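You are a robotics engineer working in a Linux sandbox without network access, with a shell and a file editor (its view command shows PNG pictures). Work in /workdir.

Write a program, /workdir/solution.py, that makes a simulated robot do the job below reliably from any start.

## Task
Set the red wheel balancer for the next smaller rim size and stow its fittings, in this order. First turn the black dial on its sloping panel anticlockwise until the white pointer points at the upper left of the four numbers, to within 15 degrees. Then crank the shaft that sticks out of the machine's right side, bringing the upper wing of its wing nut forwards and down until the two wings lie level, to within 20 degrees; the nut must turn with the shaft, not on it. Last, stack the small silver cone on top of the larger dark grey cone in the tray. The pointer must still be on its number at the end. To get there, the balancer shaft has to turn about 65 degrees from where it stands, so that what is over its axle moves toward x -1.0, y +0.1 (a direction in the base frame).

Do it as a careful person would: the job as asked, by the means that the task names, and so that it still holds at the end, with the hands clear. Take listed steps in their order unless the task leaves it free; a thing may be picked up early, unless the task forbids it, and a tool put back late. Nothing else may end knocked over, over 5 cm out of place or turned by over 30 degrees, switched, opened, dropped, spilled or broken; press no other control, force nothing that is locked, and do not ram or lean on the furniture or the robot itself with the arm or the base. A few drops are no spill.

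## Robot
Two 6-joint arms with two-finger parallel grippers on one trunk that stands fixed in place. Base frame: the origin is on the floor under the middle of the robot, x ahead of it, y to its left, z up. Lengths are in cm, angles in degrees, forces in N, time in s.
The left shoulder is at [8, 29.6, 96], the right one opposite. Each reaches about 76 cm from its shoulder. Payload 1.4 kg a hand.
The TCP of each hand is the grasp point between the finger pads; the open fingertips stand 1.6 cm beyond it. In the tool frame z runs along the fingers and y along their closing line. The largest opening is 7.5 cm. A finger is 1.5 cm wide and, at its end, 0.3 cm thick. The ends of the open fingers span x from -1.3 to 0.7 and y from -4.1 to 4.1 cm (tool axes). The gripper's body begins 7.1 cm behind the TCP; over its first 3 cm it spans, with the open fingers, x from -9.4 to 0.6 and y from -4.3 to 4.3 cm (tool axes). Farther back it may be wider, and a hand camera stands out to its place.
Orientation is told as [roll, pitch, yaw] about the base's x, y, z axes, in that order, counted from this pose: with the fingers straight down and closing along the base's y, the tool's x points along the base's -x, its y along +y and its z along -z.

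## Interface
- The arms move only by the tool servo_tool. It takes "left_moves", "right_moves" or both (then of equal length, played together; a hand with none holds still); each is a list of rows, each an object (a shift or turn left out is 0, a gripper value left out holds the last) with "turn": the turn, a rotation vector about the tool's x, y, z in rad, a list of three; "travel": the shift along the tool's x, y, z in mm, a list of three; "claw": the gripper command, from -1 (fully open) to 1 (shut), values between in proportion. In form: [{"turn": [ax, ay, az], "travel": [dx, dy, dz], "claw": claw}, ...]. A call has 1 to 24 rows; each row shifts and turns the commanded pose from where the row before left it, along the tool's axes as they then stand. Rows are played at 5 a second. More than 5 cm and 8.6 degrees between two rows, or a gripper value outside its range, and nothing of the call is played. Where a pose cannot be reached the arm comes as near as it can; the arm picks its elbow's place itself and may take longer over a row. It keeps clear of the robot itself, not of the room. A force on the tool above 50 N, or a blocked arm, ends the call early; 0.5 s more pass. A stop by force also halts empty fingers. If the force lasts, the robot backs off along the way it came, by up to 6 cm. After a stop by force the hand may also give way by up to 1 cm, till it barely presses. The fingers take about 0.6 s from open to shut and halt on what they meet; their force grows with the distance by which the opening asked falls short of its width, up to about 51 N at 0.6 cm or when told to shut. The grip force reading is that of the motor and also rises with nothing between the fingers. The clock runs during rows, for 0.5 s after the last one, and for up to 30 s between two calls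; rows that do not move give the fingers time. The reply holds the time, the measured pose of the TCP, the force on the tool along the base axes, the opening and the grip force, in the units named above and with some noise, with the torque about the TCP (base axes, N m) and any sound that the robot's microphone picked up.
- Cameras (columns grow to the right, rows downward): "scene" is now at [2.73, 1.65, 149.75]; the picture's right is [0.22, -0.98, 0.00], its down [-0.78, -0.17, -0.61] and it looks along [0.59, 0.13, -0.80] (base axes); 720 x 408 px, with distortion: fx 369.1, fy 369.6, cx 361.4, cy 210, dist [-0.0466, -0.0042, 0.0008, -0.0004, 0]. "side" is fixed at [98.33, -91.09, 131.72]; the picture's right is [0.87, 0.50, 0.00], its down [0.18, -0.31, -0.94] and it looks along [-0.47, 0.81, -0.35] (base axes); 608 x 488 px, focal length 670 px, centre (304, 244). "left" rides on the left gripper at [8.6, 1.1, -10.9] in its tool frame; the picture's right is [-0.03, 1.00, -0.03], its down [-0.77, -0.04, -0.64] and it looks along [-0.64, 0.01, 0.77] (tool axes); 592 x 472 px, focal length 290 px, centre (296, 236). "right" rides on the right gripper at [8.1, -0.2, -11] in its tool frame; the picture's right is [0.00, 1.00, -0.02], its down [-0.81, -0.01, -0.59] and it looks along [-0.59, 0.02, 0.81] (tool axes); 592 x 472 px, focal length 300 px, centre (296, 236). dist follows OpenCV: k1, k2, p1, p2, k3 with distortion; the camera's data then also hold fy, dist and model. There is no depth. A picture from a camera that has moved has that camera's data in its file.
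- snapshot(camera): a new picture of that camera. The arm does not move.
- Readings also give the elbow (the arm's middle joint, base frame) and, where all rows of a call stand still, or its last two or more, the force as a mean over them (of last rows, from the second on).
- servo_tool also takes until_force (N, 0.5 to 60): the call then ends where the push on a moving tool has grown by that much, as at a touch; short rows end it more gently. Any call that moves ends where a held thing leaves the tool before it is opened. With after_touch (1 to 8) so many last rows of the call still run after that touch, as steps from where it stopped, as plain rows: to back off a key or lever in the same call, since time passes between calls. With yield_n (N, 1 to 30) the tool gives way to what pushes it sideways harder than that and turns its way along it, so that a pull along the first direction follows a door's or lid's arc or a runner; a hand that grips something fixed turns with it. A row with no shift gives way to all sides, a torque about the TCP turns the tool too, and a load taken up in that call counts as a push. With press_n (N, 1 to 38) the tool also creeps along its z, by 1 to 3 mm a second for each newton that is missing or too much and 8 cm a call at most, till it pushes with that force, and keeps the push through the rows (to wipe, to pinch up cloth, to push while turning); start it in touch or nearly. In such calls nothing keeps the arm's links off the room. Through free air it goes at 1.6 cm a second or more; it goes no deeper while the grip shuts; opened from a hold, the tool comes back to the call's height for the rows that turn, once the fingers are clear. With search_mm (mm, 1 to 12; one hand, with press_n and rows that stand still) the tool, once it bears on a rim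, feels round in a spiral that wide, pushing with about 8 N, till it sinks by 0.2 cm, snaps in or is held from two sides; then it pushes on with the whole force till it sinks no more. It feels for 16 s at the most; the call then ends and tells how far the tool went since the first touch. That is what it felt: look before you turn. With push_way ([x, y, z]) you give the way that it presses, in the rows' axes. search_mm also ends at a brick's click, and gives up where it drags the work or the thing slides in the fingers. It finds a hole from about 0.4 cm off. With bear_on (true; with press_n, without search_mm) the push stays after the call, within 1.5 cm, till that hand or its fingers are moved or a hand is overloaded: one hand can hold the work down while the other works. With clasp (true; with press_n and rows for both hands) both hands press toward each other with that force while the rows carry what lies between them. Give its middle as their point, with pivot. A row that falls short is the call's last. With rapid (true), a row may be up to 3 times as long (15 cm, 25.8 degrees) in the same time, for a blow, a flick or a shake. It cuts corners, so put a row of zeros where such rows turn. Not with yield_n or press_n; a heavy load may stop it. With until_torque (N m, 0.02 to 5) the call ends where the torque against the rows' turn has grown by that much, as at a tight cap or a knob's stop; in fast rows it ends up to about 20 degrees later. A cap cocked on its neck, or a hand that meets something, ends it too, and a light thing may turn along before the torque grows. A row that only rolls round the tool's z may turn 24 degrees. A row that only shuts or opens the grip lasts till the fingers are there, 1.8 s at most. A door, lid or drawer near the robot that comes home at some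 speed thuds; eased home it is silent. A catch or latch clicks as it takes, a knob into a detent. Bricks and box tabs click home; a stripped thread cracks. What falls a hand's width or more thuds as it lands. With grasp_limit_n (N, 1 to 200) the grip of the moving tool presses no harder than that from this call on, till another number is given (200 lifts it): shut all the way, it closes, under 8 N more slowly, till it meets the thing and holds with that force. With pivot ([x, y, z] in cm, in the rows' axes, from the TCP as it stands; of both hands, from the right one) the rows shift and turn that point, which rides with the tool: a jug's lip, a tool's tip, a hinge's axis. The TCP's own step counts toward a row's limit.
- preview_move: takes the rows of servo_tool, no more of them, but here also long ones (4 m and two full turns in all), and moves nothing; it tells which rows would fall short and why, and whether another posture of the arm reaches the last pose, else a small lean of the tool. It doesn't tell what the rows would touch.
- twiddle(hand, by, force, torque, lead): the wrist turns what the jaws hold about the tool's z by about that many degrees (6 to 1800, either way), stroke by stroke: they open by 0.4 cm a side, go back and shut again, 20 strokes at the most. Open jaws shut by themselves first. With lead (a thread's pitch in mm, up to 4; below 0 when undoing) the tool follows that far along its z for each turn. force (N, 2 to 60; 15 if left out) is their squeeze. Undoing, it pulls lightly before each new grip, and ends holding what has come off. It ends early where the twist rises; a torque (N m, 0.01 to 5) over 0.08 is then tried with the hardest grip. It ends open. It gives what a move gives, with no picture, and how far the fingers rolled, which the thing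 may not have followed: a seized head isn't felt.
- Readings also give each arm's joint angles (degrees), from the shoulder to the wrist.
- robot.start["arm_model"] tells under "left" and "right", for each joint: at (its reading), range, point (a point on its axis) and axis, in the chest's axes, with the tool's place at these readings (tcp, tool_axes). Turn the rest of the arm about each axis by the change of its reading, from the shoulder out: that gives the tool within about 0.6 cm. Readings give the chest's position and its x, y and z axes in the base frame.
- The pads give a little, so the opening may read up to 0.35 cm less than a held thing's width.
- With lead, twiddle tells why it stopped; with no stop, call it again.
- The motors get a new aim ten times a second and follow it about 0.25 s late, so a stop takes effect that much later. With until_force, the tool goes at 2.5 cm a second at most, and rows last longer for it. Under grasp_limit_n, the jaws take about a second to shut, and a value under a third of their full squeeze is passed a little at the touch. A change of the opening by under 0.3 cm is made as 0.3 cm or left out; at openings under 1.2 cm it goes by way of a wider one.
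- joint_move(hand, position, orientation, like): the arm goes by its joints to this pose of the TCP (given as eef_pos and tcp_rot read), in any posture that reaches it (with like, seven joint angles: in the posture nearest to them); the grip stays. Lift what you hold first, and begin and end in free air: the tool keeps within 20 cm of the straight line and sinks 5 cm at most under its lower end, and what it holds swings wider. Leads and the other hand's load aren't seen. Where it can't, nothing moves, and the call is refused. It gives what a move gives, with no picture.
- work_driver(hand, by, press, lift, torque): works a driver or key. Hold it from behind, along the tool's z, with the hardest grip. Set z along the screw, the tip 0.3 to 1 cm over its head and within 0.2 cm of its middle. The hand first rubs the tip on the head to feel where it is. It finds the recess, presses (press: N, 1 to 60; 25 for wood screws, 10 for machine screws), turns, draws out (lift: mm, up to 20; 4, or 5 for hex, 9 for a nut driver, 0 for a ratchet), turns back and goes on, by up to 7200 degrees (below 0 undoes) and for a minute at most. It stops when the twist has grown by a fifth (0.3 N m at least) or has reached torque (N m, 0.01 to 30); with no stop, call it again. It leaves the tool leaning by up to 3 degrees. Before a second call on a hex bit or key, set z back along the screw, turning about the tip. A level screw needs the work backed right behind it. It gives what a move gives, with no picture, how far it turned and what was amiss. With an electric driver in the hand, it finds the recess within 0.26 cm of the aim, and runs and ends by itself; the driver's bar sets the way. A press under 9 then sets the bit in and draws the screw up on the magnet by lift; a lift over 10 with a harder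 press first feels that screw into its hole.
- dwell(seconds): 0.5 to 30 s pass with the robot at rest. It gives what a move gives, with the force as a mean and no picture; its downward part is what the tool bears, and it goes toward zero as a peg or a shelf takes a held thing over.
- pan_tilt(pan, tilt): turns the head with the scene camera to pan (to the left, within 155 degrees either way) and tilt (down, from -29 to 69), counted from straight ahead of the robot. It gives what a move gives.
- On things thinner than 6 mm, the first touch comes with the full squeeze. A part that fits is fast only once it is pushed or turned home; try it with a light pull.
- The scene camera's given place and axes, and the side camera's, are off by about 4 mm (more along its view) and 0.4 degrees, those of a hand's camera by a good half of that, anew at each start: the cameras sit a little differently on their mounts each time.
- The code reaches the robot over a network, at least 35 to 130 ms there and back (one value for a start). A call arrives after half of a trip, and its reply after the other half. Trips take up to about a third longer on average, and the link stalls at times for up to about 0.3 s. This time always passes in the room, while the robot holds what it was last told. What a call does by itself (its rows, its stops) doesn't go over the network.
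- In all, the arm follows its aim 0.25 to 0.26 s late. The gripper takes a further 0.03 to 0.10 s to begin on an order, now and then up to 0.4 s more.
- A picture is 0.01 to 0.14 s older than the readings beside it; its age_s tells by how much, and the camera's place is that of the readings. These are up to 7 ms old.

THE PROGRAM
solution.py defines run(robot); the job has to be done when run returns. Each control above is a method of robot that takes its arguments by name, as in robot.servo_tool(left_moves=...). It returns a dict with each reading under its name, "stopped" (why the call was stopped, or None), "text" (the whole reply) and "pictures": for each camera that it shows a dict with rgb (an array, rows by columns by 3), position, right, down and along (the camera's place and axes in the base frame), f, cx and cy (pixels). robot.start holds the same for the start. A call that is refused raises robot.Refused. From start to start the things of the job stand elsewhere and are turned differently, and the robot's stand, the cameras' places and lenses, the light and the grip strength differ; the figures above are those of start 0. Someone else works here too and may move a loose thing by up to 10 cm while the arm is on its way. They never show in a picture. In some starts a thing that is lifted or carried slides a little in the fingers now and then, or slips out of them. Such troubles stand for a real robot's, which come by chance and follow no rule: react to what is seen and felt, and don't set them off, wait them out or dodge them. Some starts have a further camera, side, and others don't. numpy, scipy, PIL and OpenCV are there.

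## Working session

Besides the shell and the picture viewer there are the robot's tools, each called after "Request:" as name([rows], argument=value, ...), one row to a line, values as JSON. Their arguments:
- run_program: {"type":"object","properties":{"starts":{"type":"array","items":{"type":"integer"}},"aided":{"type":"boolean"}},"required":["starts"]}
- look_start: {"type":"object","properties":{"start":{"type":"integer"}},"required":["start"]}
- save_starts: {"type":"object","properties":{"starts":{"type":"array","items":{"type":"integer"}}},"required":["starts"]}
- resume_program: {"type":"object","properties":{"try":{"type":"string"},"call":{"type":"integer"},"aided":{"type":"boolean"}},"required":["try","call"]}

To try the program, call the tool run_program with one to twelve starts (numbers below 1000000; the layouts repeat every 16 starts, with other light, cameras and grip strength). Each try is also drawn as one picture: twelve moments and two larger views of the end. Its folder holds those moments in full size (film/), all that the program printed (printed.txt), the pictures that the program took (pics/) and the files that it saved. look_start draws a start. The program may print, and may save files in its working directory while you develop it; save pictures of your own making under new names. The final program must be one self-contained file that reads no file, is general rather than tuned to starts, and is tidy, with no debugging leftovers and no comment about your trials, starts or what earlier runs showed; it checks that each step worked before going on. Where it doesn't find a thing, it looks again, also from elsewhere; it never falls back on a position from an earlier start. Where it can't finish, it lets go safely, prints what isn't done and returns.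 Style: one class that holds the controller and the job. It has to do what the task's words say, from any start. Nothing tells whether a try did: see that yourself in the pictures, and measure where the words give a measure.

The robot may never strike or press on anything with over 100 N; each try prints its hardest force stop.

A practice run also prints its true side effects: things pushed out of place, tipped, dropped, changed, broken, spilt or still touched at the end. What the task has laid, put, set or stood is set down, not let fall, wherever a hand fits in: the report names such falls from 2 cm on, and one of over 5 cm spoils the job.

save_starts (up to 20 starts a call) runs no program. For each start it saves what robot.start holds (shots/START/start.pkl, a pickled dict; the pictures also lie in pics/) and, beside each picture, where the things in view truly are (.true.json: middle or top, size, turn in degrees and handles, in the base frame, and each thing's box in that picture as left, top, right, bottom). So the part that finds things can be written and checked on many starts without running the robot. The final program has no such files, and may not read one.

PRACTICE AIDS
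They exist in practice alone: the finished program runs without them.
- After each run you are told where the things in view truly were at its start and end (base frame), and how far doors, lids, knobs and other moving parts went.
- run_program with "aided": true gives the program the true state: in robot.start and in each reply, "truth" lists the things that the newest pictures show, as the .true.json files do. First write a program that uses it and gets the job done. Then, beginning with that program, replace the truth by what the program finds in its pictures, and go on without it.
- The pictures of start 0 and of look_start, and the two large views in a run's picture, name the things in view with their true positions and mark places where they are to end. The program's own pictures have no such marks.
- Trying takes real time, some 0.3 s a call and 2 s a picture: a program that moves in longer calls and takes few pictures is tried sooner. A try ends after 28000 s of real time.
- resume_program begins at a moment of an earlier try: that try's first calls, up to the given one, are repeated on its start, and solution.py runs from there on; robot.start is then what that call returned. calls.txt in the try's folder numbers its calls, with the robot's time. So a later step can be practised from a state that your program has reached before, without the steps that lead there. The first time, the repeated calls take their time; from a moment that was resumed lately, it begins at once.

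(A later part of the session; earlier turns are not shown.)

Request:
run_program(starts=[37,54,69,70,87,75,73,103,61,74], aided=true)

```text
start 37: the program ran to its end; ended at 296 s after 187 calls; force stops 0; side effects: none; picture: runs/049_start37/film.png
truly, at the start (base frame, cm): rim size dial middle [79.6, 4.9, 93.4], turned to 160.0 degrees (shut 0.0, open 240.0); balancer shaft middle [51.9, -29.5, 70.7], turned to 25.0 degrees (shut 0.0, open 360.0); centring cone middle [45.6, 13.7, 87.5], turned -93.0 degrees; centring cone middle [48.9, 2.6, 87.8], turned -28.0 degrees; spanner middle [44.5, 36.3, 86.1], turned -99.0 degrees; weights bag middle [62.0, 32.7, 87.0]; wheel weight middle [35.9, 32.1, 86.2], turned -88.0 degrees; wheel weight middle [35.5, 17.4, 86.1], turned -70.0 degrees; wheel weight middle [35.9, 45.8, 86.1], turned 85.0 degrees; crumpled duster middle [59.9, 9.9, 88.7], its own corners [[49.0, 20.2, 85.9], [52.5, -2.8, 85.9], [70.6, 0.7, 87.3], [66.8, 22.5, 85.8]], 51% lying open; balancer wing nut middle [51.4, -40.0, 70.7], turned to 0.0 degrees (shut 0.0, open 180.0); wheel weight middle [34.8, 2.2, 86.1], turned 123.0 degrees
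truly, at the end (base frame, cm): rim size dial middle [79.6, 4.9, 93.4], turned to 84.4 degrees (shut 0.0, open 240.0); balancer shaft middle [51.9, -29.5, 70.7], turned to 91.6 degrees (shut 0.0, open 360.0); centring cone middle [48.9, 2.6, 91.7], turned -92.0 degrees; centring cone middle [48.9, 2.6, 87.8], turned -28.0 degrees; wheel weight middle [35.9, 45.8, 86.1], turned 85.0 degrees; wheel weight middle [35.9, 32.1, 86.2], turned -88.0 degrees; spanner middle [44.5, 36.3, 86.1], turned -99.0 degrees
truly, parts that move: rim size dial turns from 0 (shut) to 240 (open) degrees: 160 at the start, 83.7 to 160.1 on the way, 84.4 at the end; balancer shaft turns from 0 (shut) to 360 (open) degrees: 25 at the start, 25 to 91.6 on the way, 91.6 at the end; balancer wing nut turns from 0 (shut) to 180 (open) degrees: 0 at the start, 0 to 0.3 on the way, 0.3 at the end; balancer calibrate button slides from 0 (shut) to 6 (open) mm: -0 at the start, -0 to -0 on the way, -0 at the end; balancer start button slides from 0 (shut) to 6 (open) mm: -0 at the start, -0 to -0 on the way, -0 at the end

start 54: the program ran to its end; ended at 266 s after 185 calls; force stops 0; side effects: none; picture: runs/049_start54/film.png
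truly, at the start (base frame, cm): rim size dial middle [81.3, 14.8, 95.6], turned to 160.0 degrees (shut 0.0, open 240.0); balancer shaft middle [51.7, -18.6, 72.6], turned to 25.0 degrees (shut 0.0, open 360.0); centring cone middle [47.5, 25.5, 89.5], turned -96.0 degrees; centring cone middle [48.3, 13.6, 89.7], turned -93.0 degrees; wheel weight middle [37.5, 29.5, 88.2], turned -73.0 degrees; wheel weight middle [40.0, 43.0, 88.2], turned -90.0 degrees; balancer wing nut middle [50.6, -29.1, 72.6], turned to 0.0 degrees (shut 0.0, open 180.0); spanner middle [47.6, 48.6, 88.2], turned 82.0 degrees; wheel weight middle [35.3, 15.2, 88.2], turned -70.0 degrees; wheel weight middle [39.7, 60.1, 88.2], turned -96.0 degrees; weights bag middle [65.0, 44.1, 89.1]; crumpled duster middle [61.7, 21.0, 91.1], its own corners [[51.2, 31.7, 87.9], [53.1, 9.7, 87.9], [71.6, 11.8, 89.2], [69.0, 32.8, 87.9]], 48% lying open
truly, at the end (base frame, cm): rim size dial middle [81.3, 14.8, 95.6], turned to 83.6 degrees (shut 0.0, open 240.0); balancer shaft middle [51.7, -18.6, 72.6], turned to 93.9 degrees (shut 0.0, open 360.0); centring cone middle [48.3, 13.7, 93.4], turned -95.0 degrees; centring cone middle [48.3, 13.6, 89.7], turned -93.0 degrees; wheel weight middle [39.7, 60.1, 88.2], turned -96.0 degrees; wheel weight middle [40.0, 43.0, 88.2], turned -90.0 degrees; wheel weight middle [37.5, 29.5, 88.2], turned -73.0 degrees; spanner middle [47.6, 48.6, 88.2], turned 82.0 degrees
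truly, parts that move: rim size dial turns from 0 (shut) to 240 (open) degrees: 160 at the start, 83 to 160 on the way, 83.6 at the end; balancer shaft turns from 0 (shut) to 360 (open) degrees: 25 at the start, 25 to 93.9 on the way, 93.9 at the end; balancer wing nut turns from 0 (shut) to 180 (open) degrees: 0 at the start, 0 to 0.2 on the way, 0.2 at the end; balancer calibrate button slides from 0 (shut) to 6 (open) mm: -0 at the start, -0 to -0 on the way, -0 at the end; balancer start button slides from 0 (shut) to 6 (open) mm: -0 at the start, -0 to -0 on the way, -0 at the end

start 69: the program ran to its end; ended at 275 s after 185 calls; force stops 0; side effects: none; picture: runs/049_start69/film.png
truly, at the start (base frame, cm): rim size dial middle [79.6, 4.9, 93.4], turned to 160.0 degrees (shut 0.0, open 240.0); balancer shaft middle [51.9, -29.5, 70.7], turned to 25.0 degrees (shut 0.0, open 360.0); centring cone middle [45.6, 13.7, 87.5], turned -93.0 degrees; centring cone middle [48.9, 2.6, 87.8], turned -28.0 degrees; spanner middle [44.5, 36.3, 86.1], turned -99.0 degrees; weights bag middle [62.0, 32.7, 87.0]; wheel weight middle [35.9, 32.1, 86.2], turned -88.0 degrees; wheel weight middle [35.5, 17.4, 86.1], turned -70.0 degrees; wheel weight middle [35.9, 45.8, 86.1], turned 85.0 degrees; crumpled duster middle [59.9, 9.9, 88.7], its own corners [[49.0, 20.2, 85.9], [52.5, -2.8, 85.9], [70.6, 0.7, 87.3], [66.8, 22.5, 85.8]], 51% lying open; balancer wing nut middle [51.4, -40.0, 70.7], turned to 0.0 degrees (shut 0.0, open 180.0); wheel weight middle [34.8, 2.2, 86.1], turned 123.0 degrees
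truly, at the end (base frame, cm): rim size dial middle [79.6, 4.9, 93.4], turned to 81.9 degrees (shut 0.0, open 240.0); balancer shaft middle [51.9, -29.5, 70.7], turned to 91.8 degrees (shut 0.0, open 360.0); centring cone middle [48.9, 2.5, 91.7], turned -93.0 degrees; centring cone middle [48.9, 2.6, 87.8], turned -28.0 degrees; wheel weight middle [35.9, 45.8, 86.1], turned 85.0 degrees; wheel weight middle [35.9, 32.1, 86.2], turned -88.0 degrees; spanner middle [44.5, 36.3, 86.1], turned -99.0 degrees
truly, parts that move: rim size dial turns from 0 (shut) to 240 (open) degrees: 160 at the start, 81.2 to 160.4 on the way, 81.9 at the end; balancer shaft turns from 0 (shut) to 360 (open) degrees: 25 at the start, 25 to 91.8 on the way, 91.8 at the end; balancer wing nut turns from 0 (shut) to 180 (open) degrees: 0 at the start, 0 to 0.8 on the way, 0.8 at the end; balancer calibrate button slides from 0 (shut) to 6 (open) mm: -0 at the start, -0 to -0 on the way, -0 at the end; balancer start button slides from 0 (shut) to 6 (open) mm: -0 at the start, -0 to -0 on the way, -0 at the end

start 70: the program ran to its end; ended at 269 s after 182 calls; force stops 0; side effects: none; picture: runs/049_start70/film.png
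truly, at the start (base frame, cm): rim size dial middle [81.3, 14.8, 95.6], turned to 160.0 degrees (shut 0.0, open 240.0); balancer shaft middle [51.7, -18.6, 72.6], turned to 25.0 degrees (shut 0.0, open 360.0); centring cone middle [47.5, 25.5, 89.5], turned -96.0 degrees; centring cone middle [48.3, 13.6, 89.7], turned -93.0 degrees; wheel weight middle [37.5, 29.5, 88.2], turned -73.0 degrees; wheel weight middle [40.0, 43.0, 88.2], turned -90.0 degrees; balancer wing nut middle [50.6, -29.1, 72.6], turned to 0.0 degrees (shut 0.0, open 180.0); spanner middle [47.6, 48.6, 88.2], turned 82.0 degrees; wheel weight middle [35.3, 15.2, 88.2], turned -70.0 degrees; wheel weight middle [39.7, 60.1, 88.2], turned -96.0 degrees; weights bag middle [65.0, 44.1, 89.1]; crumpled duster middle [61.7, 21.0, 91.1], its own corners [[51.2, 31.7, 87.9], [53.1, 9.7, 87.9], [71.6, 11.8, 89.2], [69.0, 32.8, 87.9]], 48% lying open
truly, at the end (base frame, cm): rim size dial middle [81.3, 14.8, 95.6], turned to 78.4 degrees (shut 0.0, open 240.0); balancer shaft middle [51.7, -18.6, 72.6], turned to 94.9 degrees (shut 0.0, open 360.0); centring cone middle [48.3, 13.6, 93.4], turned -95.0 degrees; centring cone middle [48.3, 13.6, 89.7], turned -93.0 degrees; wheel weight middle [39.7, 60.1, 88.2], turned -96.0 degrees; wheel weight middle [40.0, 43.0, 88.2], turned -90.0 degrees; wheel weight middle [37.5, 29.5, 88.2], turned -73.0 degrees; spanner middle [47.6, 48.6, 88.2], turned 82.0 degrees
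truly, parts that move: rim size dial turns from 0 (shut) to 240 (open) degrees: 160 at the start, 78.4 to 160 on the way, 78.4 at the end; balancer shaft turns from 0 (shut) to 360 (open) degrees: 25 at the start, 25 to 94.9 on the way, 94.9 at the end; balancer wing nut turns from 0 (shut) to 180 (open) degrees: 0 at the start, 0 to 0.2 on the way, 0.2 at the end; balancer calibrate button slides from 0 (shut) to 6 (open) mm: -0 at the start, -0 to -0 on the way, -0 at the end; balancer start button slides from 0 (shut) to 6 (open) mm: -0 at the start, -0 to -0 on the way, -0 at the end

start 87: the program ran to its end; ended at 298 s after 210 calls; force stops 0; side effects: none; picture: runs/049_start87/film.png
truly, at the start (base frame, cm): rim size dial middle [77.9, -4.3, 95.7], turned to 160.0 degrees (shut 0.0, open 240.0); balancer shaft middle [34.9, -15.7, 72.8], turned to 25.0 degrees (shut 0.0, open 360.0); centring cone middle [55.7, 23.2, 89.7], turned -129.0 degrees; centring cone middle [47.1, 9.7, 89.9], turned 69.0 degrees; wheel weight middle [39.2, 20.5, 88.3], turned -98.0 degrees; wheel weight middle [48.6, 30.0, 88.4], turned -115.0 degrees; balancer wing nut middle [28.2, -23.9, 72.8], turned to 0.0 degrees (shut 0.0, open 180.0); wheel weight middle [59.4, 43.0, 88.3], turned -124.0 degrees; balancer start button middle [70.0, -12.0, 93.9], slid to -0.0 (shut 0.0, open 0.6); balancer calibrate button middle [74.1, -15.3, 98.7], slid to -0.0 (shut 0.0, open 0.6); crumpled duster middle [65.0, 11.6, 90.9], its own corners [[62.8, 26.4, 88.0], [51.3, 6.4, 88.1], [67.9, -2.3, 89.5], [78.1, 17.8, 88.0]], 53% lying open; spanner middle [68.5, 42.8, 88.3], turned -125.0 degrees; wheel weight middle [67.4, 55.2, 88.3], turned -124.0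 degrees
truly, at the end (base frame, cm): rim size dial middle [77.9, -4.3, 95.7], turned to 87.5 degrees (shut 0.0, open 240.0); balancer shaft middle [34.9, -15.7, 72.8], turned to 94.4 degrees (shut 0.0, open 360.0); centring cone middle [47.4, 9.6, 93.6], turned -132.0 degrees; centring cone middle [47.1, 9.7, 89.9], turned 69.0 degrees; wheel weight middle [39.2, 20.5, 88.3], turned -98.0 degrees; wheel weight middle [48.6, 30.0, 88.4], turned -115.0 degrees
truly, parts that move: rim size dial turns from 0 (shut) to 240 (open) degrees: 160 at the start, 87.4 to 160.8 on the way, 87.5 at the end; balancer shaft turns from 0 (shut) to 360 (open) degrees: 25 at the start, 25 to 94.4 on the way, 94.4 at the end; balancer wing nut turns from 0 (shut) to 180 (open) degrees: 0 at the start, 0 to 0.3 on the way, 0.3 at the end; balancer start button slides from 0 (shut) to 6 (open) mm: -0 at the start, -0 to -0 on the way, -0 at the end; balancer calibrate button slides from 0 (shut) to 6 (open) mm: -0 at the start, -0 to -0 on the way, -0 at the end

start 75: the program ran to its end; ended at 252 s after 184 calls; force stops 0; side effects: none; picture: runs/049_start75/film.png
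truly, at the start (base frame, cm): rim size dial middle [83.1, 25.7, 96.4], turned to 160.0 degrees (shut 0.0, open 240.0); balancer shaft middle [60.5, -12.9, 73.3], turned to 25.0 degrees (shut 0.0, open 360.0); centring cone middle [47.8, 29.5, 90.3], turned -84.0 degrees; centring cone middle [53.4, 14.3, 90.6], turned -135.0 degrees; wheel weight middle [36.7, 44.5, 89.0], turned -73.0 degrees; wheel weight middle [34.5, 59.9, 89.0], turned -80.0 degrees; wheel weight middle [35.6, 31.1, 89.0], turned -67.0 degrees; spanner middle [42.6, 52.9, 88.9], turned -82.0 degrees; balancer wing nut middle [61.6, -23.5, 73.3], turned to 0.0 degrees (shut 0.0, open 180.0); wheel weight middle [39.5, 15.2, 89.0], turned -50.0 degrees; weights bag middle [61.4, 50.7, 90.0]
truly, at the end (base frame, cm): rim size dial middle [83.1, 25.7, 96.4], turned to 81.5 degrees (shut 0.0, open 240.0); balancer shaft middle [60.5, -12.9, 73.3], turned to 94.4 degrees (shut 0.0, open 360.0); centring cone middle [53.6, 14.2, 94.4], turned -84.0 degrees; centring cone middle [53.3, 14.2, 90.6], turned -135.0 degrees; wheel weight middle [34.5, 59.9, 89.0], turned -80.0 degrees; wheel weight middle [36.7, 44.5, 89.0], turned -73.0 degrees; spanner middle [42.6, 52.9, 88.9], turned -82.0 degrees; wheel weight middle [35.6, 31.1, 89.0], turned -67.0 degrees
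truly, parts that move: rim size dial turns from 0 (shut) to 240 (open) degrees: 160 at the start, 81.5 to 160 on the way, 81.5 at the end; balancer shaft turns from 0 (shut) to 360 (open) degrees: 25 at the start, 25 to 94.4 on the way, 94.4 at the end; balancer wing nut turns from 0 (shut) to 180 (open) degrees: 0 at the start, 0 to 0.6 on the way, 0.6 at the end; balancer calibrate button slides from 0 (shut) to 6 (open) mm: -0 at the start, -0 to -0 on the way, -0 at the end; balancer start button slides from 0 (shut) to 6 (open) mm: -0 at the start, -0 to -0 on the way, -0 at the end

start 73: the program ran to its end; ended at 275 s after 186 calls; force stops 0; side effects: none; picture: runs/049_start73/film.png
truly, at the start (base frame, cm): rim size dial middle [77.2, -0.1, 84.7], turned to 160.0 degrees (shut 0.0, open 240.0); balancer shaft middle [37.4, -2.7, 64.2], turned to 25.0 degrees (shut 0.0, open 360.0); centring cone middle [62.4, 27.9, 79.3], turned -140.0 degrees; centring cone middle [55.4, 20.4, 79.5], turned 143.0 degrees; wheel weight middle [47.3, 26.8, 78.1], turned -109.0 degrees; balancer wing nut middle [30.1, -8.7, 64.2], turned to 0.0 degrees (shut 0.0, open 180.0); wheel weight middle [57.0, 36.2, 78.1], turned -120.0 degrees; crumpled duster middle [68.5, 16.2, 80.4], its own corners [[68.4, 30.0, 77.9], [55.6, 14.8, 77.9], [68.6, 3.4, 79.0], [81.3, 19.0, 77.8]], 52% lying open; balancer start button middle [68.9, -5.5, 83.1], slid to -0.0 (shut 0.0, open 0.6)
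truly, at the end (base frame, cm): rim size dial middle [77.2, -0.1, 84.7], turned to 80.7 degrees (shut 0.0, open 240.0); balancer shaft middle [37.4, -2.7, 64.2], turned to 86.6 degrees (shut 0.0, open 360.0); centring cone middle [55.7, 20.3, 82.9], turned -140.0 degrees; centring cone middle [55.4, 20.4, 79.5], turned 143.0 degrees; balancer hood middle [59.3, -54.9, 110.9], turned to -0.0 degrees (shut 58.0, open 0.0)
truly, parts that move: rim size dial turns from 0 (shut) to 240 (open) degrees: 160 at the start, 80.6 to 160.3 on the way, 80.7 at the end; balancer shaft turns from 0 (shut) to 360 (open) degrees: 25 at the start, 25 to 86.6 on the way, 86.6 at the end; balancer wing nut turns from 0 (shut) to 180 (open) degrees: 0 at the start, 0 to 0.1 on the way, 0.1 at the end; balancer start button slides from 0 (shut) to 6 (open) mm: -0 at the start, -0 to -0 on the way, -0 at the end; balancer hood turns from 58 (shut) to 0 (open) degrees: -0 at the start, -0 to -0 on the way, -0 at the end; balancer calibrate button slides from 0 (shut) to 6 (open) mm: -0 at the start, -0 to -0 on the way, -0 at the end

start 103: the program ran to its end; ended at 195 s after 134 calls; force stops 0; side effects: none; picture: runs/049_start103/film.png
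truly, at the start (base frame, cm): rim size dial middle [77.9, -4.3, 95.7], turned to 160.0 degrees (shut 0.0, open 240.0); balancer shaft middle [34.9, -15.7, 72.8], turned to 25.0 degrees (shut 0.0, open 360.0); centring cone middle [55.7, 23.2, 89.7], turned -129.0 degrees; centring cone middle [47.1, 9.7, 89.9], turned 69.0 degrees; wheel weight middle [39.2, 20.5, 88.3], turned -98.0 degrees; wheel weight middle [48.6, 30.0, 88.4], turned -115.0 degrees; balancer wing nut middle [28.2, -23.9, 72.8], turned to 0.0 degrees (shut 0.0, open 180.0); wheel weight middle [59.4, 43.0, 88.3], turned -124.0 degrees; balancer start button middle [70.0, -12.0, 93.9], slid to -0.0 (shut 0.0, open 0.6); balancer calibrate button middle [74.1, -15.3, 98.7], slid to -0.0 (shut 0.0, open 0.6); crumpled duster middle [65.0, 11.6, 90.9], its own corners [[62.8, 26.4, 88.0], [51.3, 6.4, 88.1], [67.9, -2.3, 89.5], [78.1, 17.8, 88.0]], 53% lying open; spanner middle [68.5, 42.8, 88.3], turned -125.0 degrees; wheel weight middle [67.4, 55.2, 88.3], turned -124.0 degrees
truly, at the end (base frame, cm): rim size dial middle [77.9, -4.3, 95.7], turned to 87.4 degrees (shut 0.0, open 240.0); balancer shaft middle [34.9, -15.7, 72.8], turned to 93.8 degrees (shut 0.0, open 360.0); centring cone middle [55.7, 23.2, 89.7], turned -129.0 degrees; centring cone middle [47.1, 9.7, 89.9], turned 69.0 degrees; wheel weight middle [39.2, 20.5, 88.3], turned -98.0 degrees; wheel weight middle [48.6, 30.0, 88.4], turned -115.0 degrees
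truly, parts that move: rim size dial turns from 0 (shut) to 240 (open) degrees: 160 at the start, 87.4 to 160 on the way, 87.4 at the end; balancer shaft turns from 0 (shut) to 360 (open) degrees: 25 at the start, 25 to 93.8 on the way, 93.8 at the end; balancer wing nut turns from 0 (shut) to 180 (open) degrees: 0 at the start, 0 to 0.1 on the way, 0.1 at the end; balancer start button slides from 0 (shut) to 6 (open) mm: -0 at the start, -0 to -0 on the way, -0 at the end; balancer calibrate button slides from 0 (shut) to 6 (open) mm: -0 at the start, -0 to -0 on the way, -0 at the end
Stopped, since the wing nut cannot be seen. Not done: cranking the shaft, stacking the cones, checking the pointer.

start 61: the program ran to its end; ended at 221 s after 148 calls; force stops 0; side effects: none; picture: runs/049_start61/film.png
truly, at the start (base frame, cm): rim size dial middle [80.8, 24.9, 87.2], turned to 160.0 degrees (shut 0.0, open 240.0); balancer shaft middle [59.7, -9.7, 66.3], turned to 25.0 degrees (shut 0.0, open 360.0); centring cone middle [48.9, 29.0, 81.7], turned -85.0 degrees; centring cone middle [52.0, 14.4, 82.0], turned -7.0 degrees; wheel weight middle [39.9, 30.5, 80.5], turned -65.0 degrees; wheel weight middle [41.1, 17.5, 80.5], turned -60.0 degrees; wheel weight middle [36.6, 43.5, 80.5], turned -75.0 degrees; spanner middle [44.5, 49.5, 80.4], turned -85.0 degrees; crumpled duster middle [62.2, 27.2, 83.0], its own corners [[51.4, 35.2, 80.3], [56.0, 15.9, 80.2], [72.6, 20.0, 81.3], [66.9, 39.2, 80.2]], 49% lying open; wheel weight middle [36.6, 57.3, 80.5], turned -88.0 degrees; weights bag middle [61.6, 48.2, 81.3]
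truly, at the end (base frame, cm): rim size dial middle [80.8, 24.9, 87.2], turned to 79.0 degrees (shut 0.0, open 240.0); balancer shaft middle [59.7, -9.7, 66.3], turned to 90.1 degrees (shut 0.0, open 360.0); centring cone middle [51.9, 14.4, 85.4], turned -85.0 degrees; centring cone middle [52.0, 14.4, 82.0], turned -7.0 degrees; wheel weight middle [36.6, 43.5, 80.5], turned -75.0 degrees; wheel weight middle [36.6, 57.3, 80.5], turned -88.0 degrees; spanner middle [44.5, 49.5, 80.4], turned -85.0 degrees; wheel weight middle [39.9, 30.5, 80.5], turned -65.0 degrees
truly, parts that move: rim size dial turns from 0 (shut) to 240 (open) degrees: 160 at the start, 79 to 160.2 on the way, 79 at the end; balancer shaft turns from 0 (shut) to 360 (open) degrees: 25 at the start, 25 to 90.1 on the way, 90.1 at the end; balancer calibrate button slides from 0 (shut) to 6 (open) mm: -0 at the start, -0 to -0 on the way, -0 at the end; balancer start button slides from 0 (shut) to 6 (open) mm: -0 at the start, -0 to -0 on the way, -0 at the end; balancer wing nut turns from 0 (shut) to 180 (open) degrees: -0 at the start, -0 to 0.9 on the way, 0.9 at the end

start 74: the program ran to its end; ended at 231 s after 163 calls; force stops 0; side effects: none; picture: runs/049_start74/film.png
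truly, at the start (base frame, cm): rim size dial middle [74.3, 29.1, 83.7], turned to 160.0 degrees (shut 0.0, open 240.0); balancer shaft middle [54.3, -5.0, 63.4], turned to 25.0 degrees (shut 0.0, open 360.0); centring cone middle [43.1, 32.5, 78.5], turned -84.0 degrees; centring cone middle [46.4, 20.4, 78.7], turned -66.0 degrees; wheel weight middle [34.4, 19.6, 77.2], turned -51.0 degrees; wheel weight middle [33.6, 34.1, 77.4], turned -67.0 degrees; wheel weight middle [32.8, 47.3, 77.2], turned -77.0 degrees; crumpled duster middle [56.1, 30.9, 79.5], its own corners [[45.2, 38.6, 77.0], [50.3, 19.6, 76.9], [66.6, 24.0, 78.1], [60.5, 43.0, 76.9]], 51% lying open; spanner middle [38.4, 52.3, 77.2], turned -84.0 degrees; wheel weight middle [30.2, 59.7, 77.2], turned -88.0 degrees; weights bag middle [55.1, 51.3, 77.9]
truly, at the end (base frame, cm): rim size dial middle [74.3, 29.1, 83.7], turned to 78.6 degrees (shut 0.0, open 240.0); balancer shaft middle [54.3, -5.0, 63.4], turned to 89.1 degrees (shut 0.0, open 360.0); centring cone middle [46.5, 20.3, 82.2], turned -87.0 degrees; centring cone middle [46.4, 20.4, 78.7], turned -66.0 degrees; wheel weight middle [30.2, 59.7, 77.2], turned -88.0 degrees; wheel weight middle [32.8, 47.3, 77.2], turned -77.0 degrees; spanner middle [38.4, 52.3, 77.2], turned -84.0 degrees; wheel weight middle [33.6, 34.1, 77.4], turned -67.0 degrees
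truly, parts that move: rim size dial turns from 0 (shut) to 240 (open) degrees: 160 at the start, 78.6 to 160 on the way, 78.6 at the end; balancer shaft turns from 0 (shut) to 360 (open) degrees: 25 at the start, 25 to 89.1 on the way, 89.1 at the end; balancer calibrate button slides from 0 (shut) to 6 (open) mm: -0 at the start, -0 to -0 on the way, -0 at the end; balancer start button slides from 0 (shut) to 6 (open) mm: -0 at the start, -0 to -0 on the way, -0 at the end; balancer wing nut turns from 0 (shut) to 180 (open) degrees: -0 at the start, -0 to 0.3 on the way, 0.3 at the end
```

```bash
cd /workdir; grep -E "FLIP|NOT ARR|STOP|plan [lr]|duster" runs/049*/log.txt | cut -c10-150; for d in runs/049*; do echo $d $(grep -oE " el [0-9.]+" <(grep -E " in F|rolled" $d/log.txt) | tr -d 'el\n') '|' $(grep missing $d/log.txt | awk '{print $4}') '|' $(grep rolled $d/log.txt | grep -oE "w [0-9.]+" | tr -d 'w\n'); done
```

```text
start103/log.txt:  30.5 plan right [  1.2  -2.   11.  -17.8 -45.6] [ 28.6  78.1  26.   -2.1 -22.7 -86.9]
start37/log.txt:  31.4 plan left [  2.4   0.   11.   -1.9 -31.5] [-19.4  77.6  26.5   3.2  15.2 -76.6]
start37/log.txt: 210.0 duster moved [0. 0. 0. 0. 0. 0.]
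start37/log.txt: 279.3 duster moved [0.  0.1 0.  0.  0.1 0. ]
start54/log.txt:  28.1 plan left [  2.8   0.5  11.   -2.7 -28.2] [-10.1  74.2  26.2   9.4   8.3 -78.8]
start54/log.txt: 190.3 duster moved [0. 0. 0. 0. 0. 0.]
start54/log.txt: 249.9 duster moved [0.1 0.  0.  0.  0.1 0. ]
start61/log.txt:  28.5 plan left [  2.3   0.4  19.5  -3.3 -20.4] [ -2.6  69.1  45.1  -1.8   7.1 -70.5]
start61/log.txt: 143.1 duster moved [0. 0. 0. 0. 0. 0.]
start61/log.txt: 204.8 duster moved [0.2 0.3 0.1 0.4 0.3 0. ]
start69/log.txt:  30.8 plan left [  2.2  -0.3  11.1  -1.2 -32.8] [-19.1  77.4  27.2   1.6  13.9 -75.8]
start69/log.txt: 196.0 duster moved [0.1 0.1 0.  0.  0.1 0. ]
start69/log.txt: 258.1 duster moved [0.1 0.1 0.  0.  0.1 0. ]
start70/log.txt:  30.0 plan left [  2.6   0.3  11.   -2.2 -28.7] [-10.7  74.   26.7   9.2   9.9 -81.2]
start70/log.txt: 190.0 duster moved [0.1 0.  0.  0.  0.1 0. ]
start70/log.txt: 254.5 duster moved [0.1 0.  0.  0.  0.1 0. ]
start73/log.txt:  30.8 plan left [ 1.8  0.4 11.   5.9 24.6] [-22.8  81.2  34.8  -3.5 -15.4 108.9]
start73/log.txt: 193.7 duster moved [0. 0. 0. 0. 0. 0.]
start73/log.txt: 258.0 duster moved [0.  0.1 0.  0.  0.  0. ]
start74/log.txt:  28.3 plan left [ 1.9  1.9 23.   2.6  8.1] [-8.  63.3 59.7  6.8 14.2 91.9]
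start74/log.txt: 146.1 duster moved [0. 0. 0. 0. 0. 0.]
start74/log.txt: 217.6 duster moved [0.1 0.  0.  0.  0.  0. ]
start75/log.txt:  27.6 plan left [  2.4  -0.7  11.   -6.8 -35.2] [ -1.5  76.5  25.8   2.    7.1 -69.4]
start75/log.txt: 174.9 duster moved [0. 0. 0. 0. 0. 0.]
start75/log.txt: 236.2 duster moved [0. 0. 0. 0. 0. 0.]
start87/log.txt:  30.6 plan right [  1.2  -1.9  11.  -18.4 -45.5] [ 28.3  77.8  26.   -1.3 -21.8 -86.7]
start87/log.txt: 214.3 duster moved [0.2 0.6 0.2 1.  0.3 0.1]
start87/log.txt: 278.7 duster moved [0.2 0.6 0.2 1.  0.3 0.1]
runs/049_start103 25.5 33.9 25.6 34.2 23.8 33.1 22.8 31.9 | 80 65 43 24 7 | 3.21 2.94 3.24 3.15
runs/049_start37 23.8 25.7 23.4 26.0 24.1 25.2 24.6 24.3 | 80 60 40 23 4 | 3.65 3.34 2.9 3.6
runs/049_start54 25.4 28.8 26.1 30.8 26.1 29.5 24.9 29.3 | 80 62 43 23 4 | 3.49 3.64 3.77 3.6
runs/049_start61 42.8 53.1 43.6 53.0 | 80 41 -1 | 3.54 3.64
runs/049_start69 23.8 29.0 23.4 29.0 24.1 28.8 24.1 27.4 | 80 58 35 13 2 | 3.54 3.84 3.42 3.84
runs/049_start70 25.4 32.8 22.3 32.6 24.7 32.0 29.3 32.1 | 80 56 32 10 -2 | 4.1 4.15 4.03 4.13
runs/049_start73 34.4 27.1 33.5 25.4 35.0 29.4 34.3 31.7 | 80 58 36 12 1 | 3.53 3.53 3.61 3.38
runs/049_start74 61.0 46.8 58.8 48.4 | 80 32 -1 | 3.32 3.24
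runs/049_start75 27.4 33.4 25.4 32.5 27.0 33.1 29.3 31.4 | 80 56 31 9 2 | 3.83 3.89 3.89 4.0
runs/049_start87 23.5 35.1 24.1 31.2 22.0 32.1 20.7 30.4 24.3 30.6 | 80 75 60 44 24 8 | 2.86 3.26 3.2 3.29 3.26
```

```bash
cd /workdir && ls runs | tail -15 && cat runs/049_start103/log.txt | tail -40 && ls runs/049_start103 runs/049_start103/pics
```

```text
044_start54
045_start63
046_start37
047_start54
048_start54
049_start103
049_start37
049_start54
049_start61
049_start69
049_start70
049_start73
049_start74
049_start75
049_start87
 106.4 missing 25.0 24
 111.4 look right True (264, 0.6) err [ 0.6 -1.2 -0.8 -1.5  1.6  0.6] moved [-0.  0.  0.]
 116.1   in F [-2.1 -0.9  1.5] w 4.83 q [ 29.  79.  23.  -0. -23. -88.] el 22.8 lag [-0.2  0.1  0.6]
 122.1   rolled F [-4.2  1.1  0.5] w 3.15 q [  29.   77.   32.   -7.  -25. -109.] el 31.9 lag [-0.4  0.1 -0.4]
 129.3 look right True (278, 0.67) err [ 0.7 -1.2 -0.9 -1.   1.5  0.7] moved [ 0. -0. -0.]
 129.3 missing 5.0 7
 147.6 look right True (135, 0.84) err [ 0.9 -1.1  0.4  0.2  0.4 -0.3] moved [ 0.7 -0.8  0.5]
 147.6 plan [ 2.7 10.4 -6.3] 9.5
 150.7 look right True (139, 0.82) err [ 0.9 -1.1  0.2  0.5  0.4 -0.4] moved [-0.   0.  -0.1]
wing (array([23.6, -3.3, -2.4]), 134, np.float64(0.79))
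 150.7 wing 23.61 (25.0, 0.0)
 154.2 look right True (91, 0.78) err [ 0.9 -1.   0.1  0.1  0.4 -0.4] moved [-0.   0.  -0.1]
 155.9   push 14 (25.0, 0.0) F [ 2.2 -0.8  0.2] w 0.0 q [  2.  26. 119.  67.  26. -80.] el 119.4 lag [-0.2 -0.1 -0.1]
 157.1   push 18 (25.0, 0.0) F [ 2.3  1.5 -1.1] w 0.0 q [  3.  25. 121.  65.  26. -79.] el 121.2 lag [-0.1 -0.  -0.1]
 158.4   push 22 (26.9, 0.0) F [ 0.5 -0.9  0.3] w 0.0 q [  5.  23. 123.  63.  25. -77.] el 123.3 lag [ 0.1  0.  -0.1]
 159.6   push 26 (30.9, 0.0) F [2.4 0.6 1. ] w 0.0 q [  7.  22. 125.  61.  25. -76.] el 124.8 lag [ 0.1  0.1 -0.1]
 160.8   push 30 (35.1, 0.0) F [ 2.6  0.3 -1.3] w 0.0 q [  8.  21. 127.  59.  25. -75.] el 126.7 lag [ 0.  0. -0.]
 162.0   push 35 (38.9, 0.0) F [ 4.6  0.7 -1.2] w 0.0 q [ 10.  20. 128.  57.  25. -73.] el 128.4 lag [ 0.1  0.  -0. ]
 163.2   push 39 (43.7, 0.0) F [ 2.5  1.5 -2.2] w 0.0 q [ 12.  20. 130.  55.  25. -71.] el 130.1 lag [-0.  -0.  -0.1]
 164.4   push 43 (46.5, 0.0) F [ 3.7  1.1 -1.2] w 0.0 q [ 13.  19. 131.  53.  24. -70.] el 131.3 lag [0.1 0.  0.1]
 165.6   push 47 (51.2, 0.0) F [ 3.7  0.7 -0.3] w 0.0 q [ 15.  19. 133.  50.  24. -68.] el 133.2 lag [ 0.  -0.   0.1]
 166.8   push 51 (55.7, 0.0) F [3.4 1.  0. ] w 0.0 q [ 16.  18. 135.  48.  24. -67.] el 134.6 lag [-0.1 -0.   0.1]
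 168.0   push 55 (59.7, 0.0) F [2.9 0.2 0.2] w 0.0 q [ 18.  19. 136.  46.  23. -65.] el 135.7 lag [-0.   0.   0.1]
 169.2   push 60 (64.1, 0.0) F [ 1.9  0.8 -0.1] w 0.0 q [ 20.  19. 137.  43.  23. -64.] el 137.0 lag [-0.1 -0.   0.1]
 170.4   push 64 (68.1, 0.0) F [ 2.  -1.7  1.1] w 0.0 q [ 21.  19. 138.  41.  23. -62.] el 138.2 lag [-0.1 -0.   0.1]
 171.6   push 68 (72.0, 0.1) F [ 1.  -0.6  2.6] w 0.0 q [ 22.  20. 139.  39.  22. -62.] el 138.7 lag [-0.  -0.   0.1]
 172.8   push 72 (77.7, 0.1) F [1.2 0.9 1.1] w 0.0 q [ 24.  21. 140.  36.  21. -60.] el 139.6 lag [-0.1 -0.  -0.1]
 174.0   push 76 (81.0, 0.1) F [ 0.1 -0.2  1.1] w 0.0 q [ 25.  22. 141.  34.  21. -59.] el 140.5 lag [-0.1 -0.   0. ]
 175.2   push 81 (85.5, 0.1) F [ 0.3 -0.4  2.2] w 0.0 q [ 26.  23. 141.  32.  20. -59.] el 141.0 lag [-0. -0. -0.]
 176.4   push 85 (89.9, 0.1) F [ 0.7 -0.6  2.3] w 0.0 q [ 27.  24. 142.  29.  19. -57.] el 141.8 lag [-0.1 -0.  -0. ]
 177.6   push 89 (93.8, 0.1) F [-0.  -1.6  2.3] w 0.0 q [ 28.  25. 142.  28.  19. -57.] el 141.9 lag [-0. -0.  0.]
 181.4 look right True (79, 0.72) err [ 0.9 -1.   0.1  0.1  1.   0. ] moved [ 0.  0. -0.]
wing (array([96.2,  0.7, -2.6]), 28, np.float64(0.19))
 181.4 wing None (93.8, 0.1)
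 183.3 look right True (88, 0.68) err [ 0.7 -1.   0.1  0.7  0.3 -0.2] moved [-0.  0. -0.]
wing (array([93.8, -0.7, -2.8]), 42, np.float64(0.27))
 183.3 wing None (93.8, 0.1)
 185.7 look right True (71, 0.72) err [ 0.8 -1.2 -0.   0.5  0.3 -0.5] moved [ 0.  -0.1 -0.1]
wing (array([94.9, -1. , -2.4]), 22, np.float64(0.15))
 185.7 wing None (93.8, 0.1)
runs/049_start103:
calls.txt
film
film.png
log.txt
pics
printed.txt
solution.py
v001_wing.pkl
v002_wing.pkl
v003_wing.pkl
v004_wing.pkl

runs/049_start103/pics:
000_left.json
000_left.png
000_right.json
000_right.png
000_scene.json
000_scene.png
000_side.json
000_side.png
001_left.json
001_left.png
002_right.json
002_right.png
007_scene.json
007_scene.png
010_scene.json
010_scene.png
015_right.json
015_right.png
017_right.json
017_right.png
020_right.json
020_right.png
025_right.json
025_right.png
043_right.json
043_right.png
048_right.json
048_right.png
066_right.json
066_right.png
071_right.json
071_right.png
089_right.json
089_right.png
094_right.json
094_right.png
111_right.json
111_right.png
119_right.json
119_right.png
122_right.json
122_right.png
126_right.json
126_right.png
151_right.json
151_right.png
154_right.json
154_right.png
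156_right.json
156_right.png
```

```bash
cd /workdir && wc -l src/*.py && cat src/d_crank.py
```

```text
  520 src/a_head.py
  234 src/b_ctl.py
  135 src/c_dial.py
   75 src/d_crank.py
  187 src/e_cone.py
   40 src/f_run.py
 1191 total

    # The shaft. It turns lightly, so the right hand's shut fingers push the wing
    # round; a grip would not fit between the nut and the robot's beam.

    def wing_axes(self, plan, angle):
        return spin(plan.rate * (angle - LEVEL)) @ plan.axes

    def wing_posture(self, plan, angle, back=0, aside=0):
        """Posture that touches the wing at this angle, or stands back and aside (toward the camera) from there."""
        axes = self.heading @ self.wing_axes(plan, angle)
        return self.solve("right", self.to_base(wing_point(angle, plan.radius)) - axes @ (WING_AT_HAND + [-aside, 0, back]), axes)

    def plan_crank(self):
        """Where to push the wing, the tool axes (machine frame) when it lies level, and how they turn on the way."""
        def plan(x):
            return SimpleNamespace(axes=tool_axes(x[..., :3], x[..., 3:6]), rate=x[..., 6:9], radius=x[..., 9].clip(7, 9.5))

        def merit(x):
            plans, room, spare, awkward = plan(x), np.inf, np.inf, 0
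            for angle, back in (WING_AT_REST - 10, 5), (WING_AT_REST - 10, 0), (55, 0), (LEVEL, 0), (LEVEL, 6):
                q = self.wing_posture(plans, angle, back)
                side, _, fingers = np.moveaxis(self.wing_axes(plans, angle), -1, 0)
                rod = unit(wing_point(angle, plans.radius + 1) - wing_point(angle, plans.radius - 1))
                room = np.minimum(room, self.clearance("right", q, 0, wings(angle)[2:] + [TRAY_LOAD, DUSTER], skip=4))
                spare = np.minimum(spare, np.minimum(slack(q), (q[..., 2] - NEARLY_STRAIGHT) / 1.5))
                # The fingers should lie across the wing and push end on, with the camera facing the machine.
                awkward += (1.2 * dot(side, rod) ** 2 - unit(fingers - .3 * side) @ swing(-AHEAD, -UP, angle)
                            - np.minimum(unit(fingers - .7 * side) @ LEFT, .4))
            self.note = (room[0], spare[0], awkward[0])  # DEV
            return np.minimum(room, 2.5) + np.minimum(room, 4) + np.minimum(spare, 10) / 3 + plans.radius / 4 - awkward

        return plan(optimise(merit, [*-UP, *LEFT, *-.2 * LEFT, 8.5], [.5] * 3 + [9] * 3 + [.25] * 3 + [2], self.rng)[0])

    def read_wing(self, plan, guess):
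        """The upper wing's angle, from the first place over it where it shows."""
        for back, aside in ((10, 1), (12, 5), (7, 0)):
            self.go("right", self.wing_posture(plan, np.clip(guess, 35, 75), back, aside), step=1.5)
            view = self.look("right")
            self.keep(view, 'wing')  # DEV
            angle = wing_angle(view, guess, self.rng)
            self.log('wing', angle, self.T and (self.T['balancer shaft']['now'], self.T['balancer wing nut']['now']))  # DEV
            if angle is not None:
                return angle
        raise RuntimeError("the wing nut cannot be seen")

    def push_wing(self, plan, angle, aim):
        """Push the wing from one angle to the other, or till it resists, and back off. Returns how far the hand got."""
        self.creep("right", [self.wing_posture(plan, angle - 10, back) for back in (5, 3, 1.5)])
        self.look("right")
        for angle in np.linspace(angle - 10, aim, 3 + int((aim - angle) / 4)):
            free = self.go("right", self.wing_posture(plan, angle), step=.5, until_force=25)
            self.log('  push', round(angle), self.T and (self.T['balancer shaft']['now'], self.T['balancer wing nut']['now']), self.state('right', self.wing_posture(plan, angle)))  # DEV
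            if not free or norm(self.readings["right_ft_force"]) > 16:
                break
        self.shift("right", -3 * self.true_pose("right")[1][:, 2], step=1)
        return angle

    def crank_shaft(self):
        self.grip("right", 0, 10)
        self.travel("right", self.wing_posture(self.plan_crank(), 40, 12, 4))
        self.look("right")
        plan = self.plan_crank()
        self.log('plan', np.array(self.note), plan.radius)  # DEV
        self.travel("right", self.wing_posture(plan, 40, 12, 2))
        angle, aim, resisted = self.read_wing(plan, WING_AT_REST), LEVEL - 1, 0
        while angle < LEVEL - 10 and aim < LEVEL + 20 and resisted < 2:
            before, reached = angle, self.push_wing(plan, angle, aim)
            angle = self.read_wing(plan, reached)
            if reached == aim:
                aim += 6
            elif angle < before + 5:
                resisted += 1
        self.travel("right", PARK["right"])
        if abs(angle - LEVEL) > 18:
            raise RuntimeError(f"the wings stay {abs(angle - LEVEL):.0f} degrees from level and are not forced")
```

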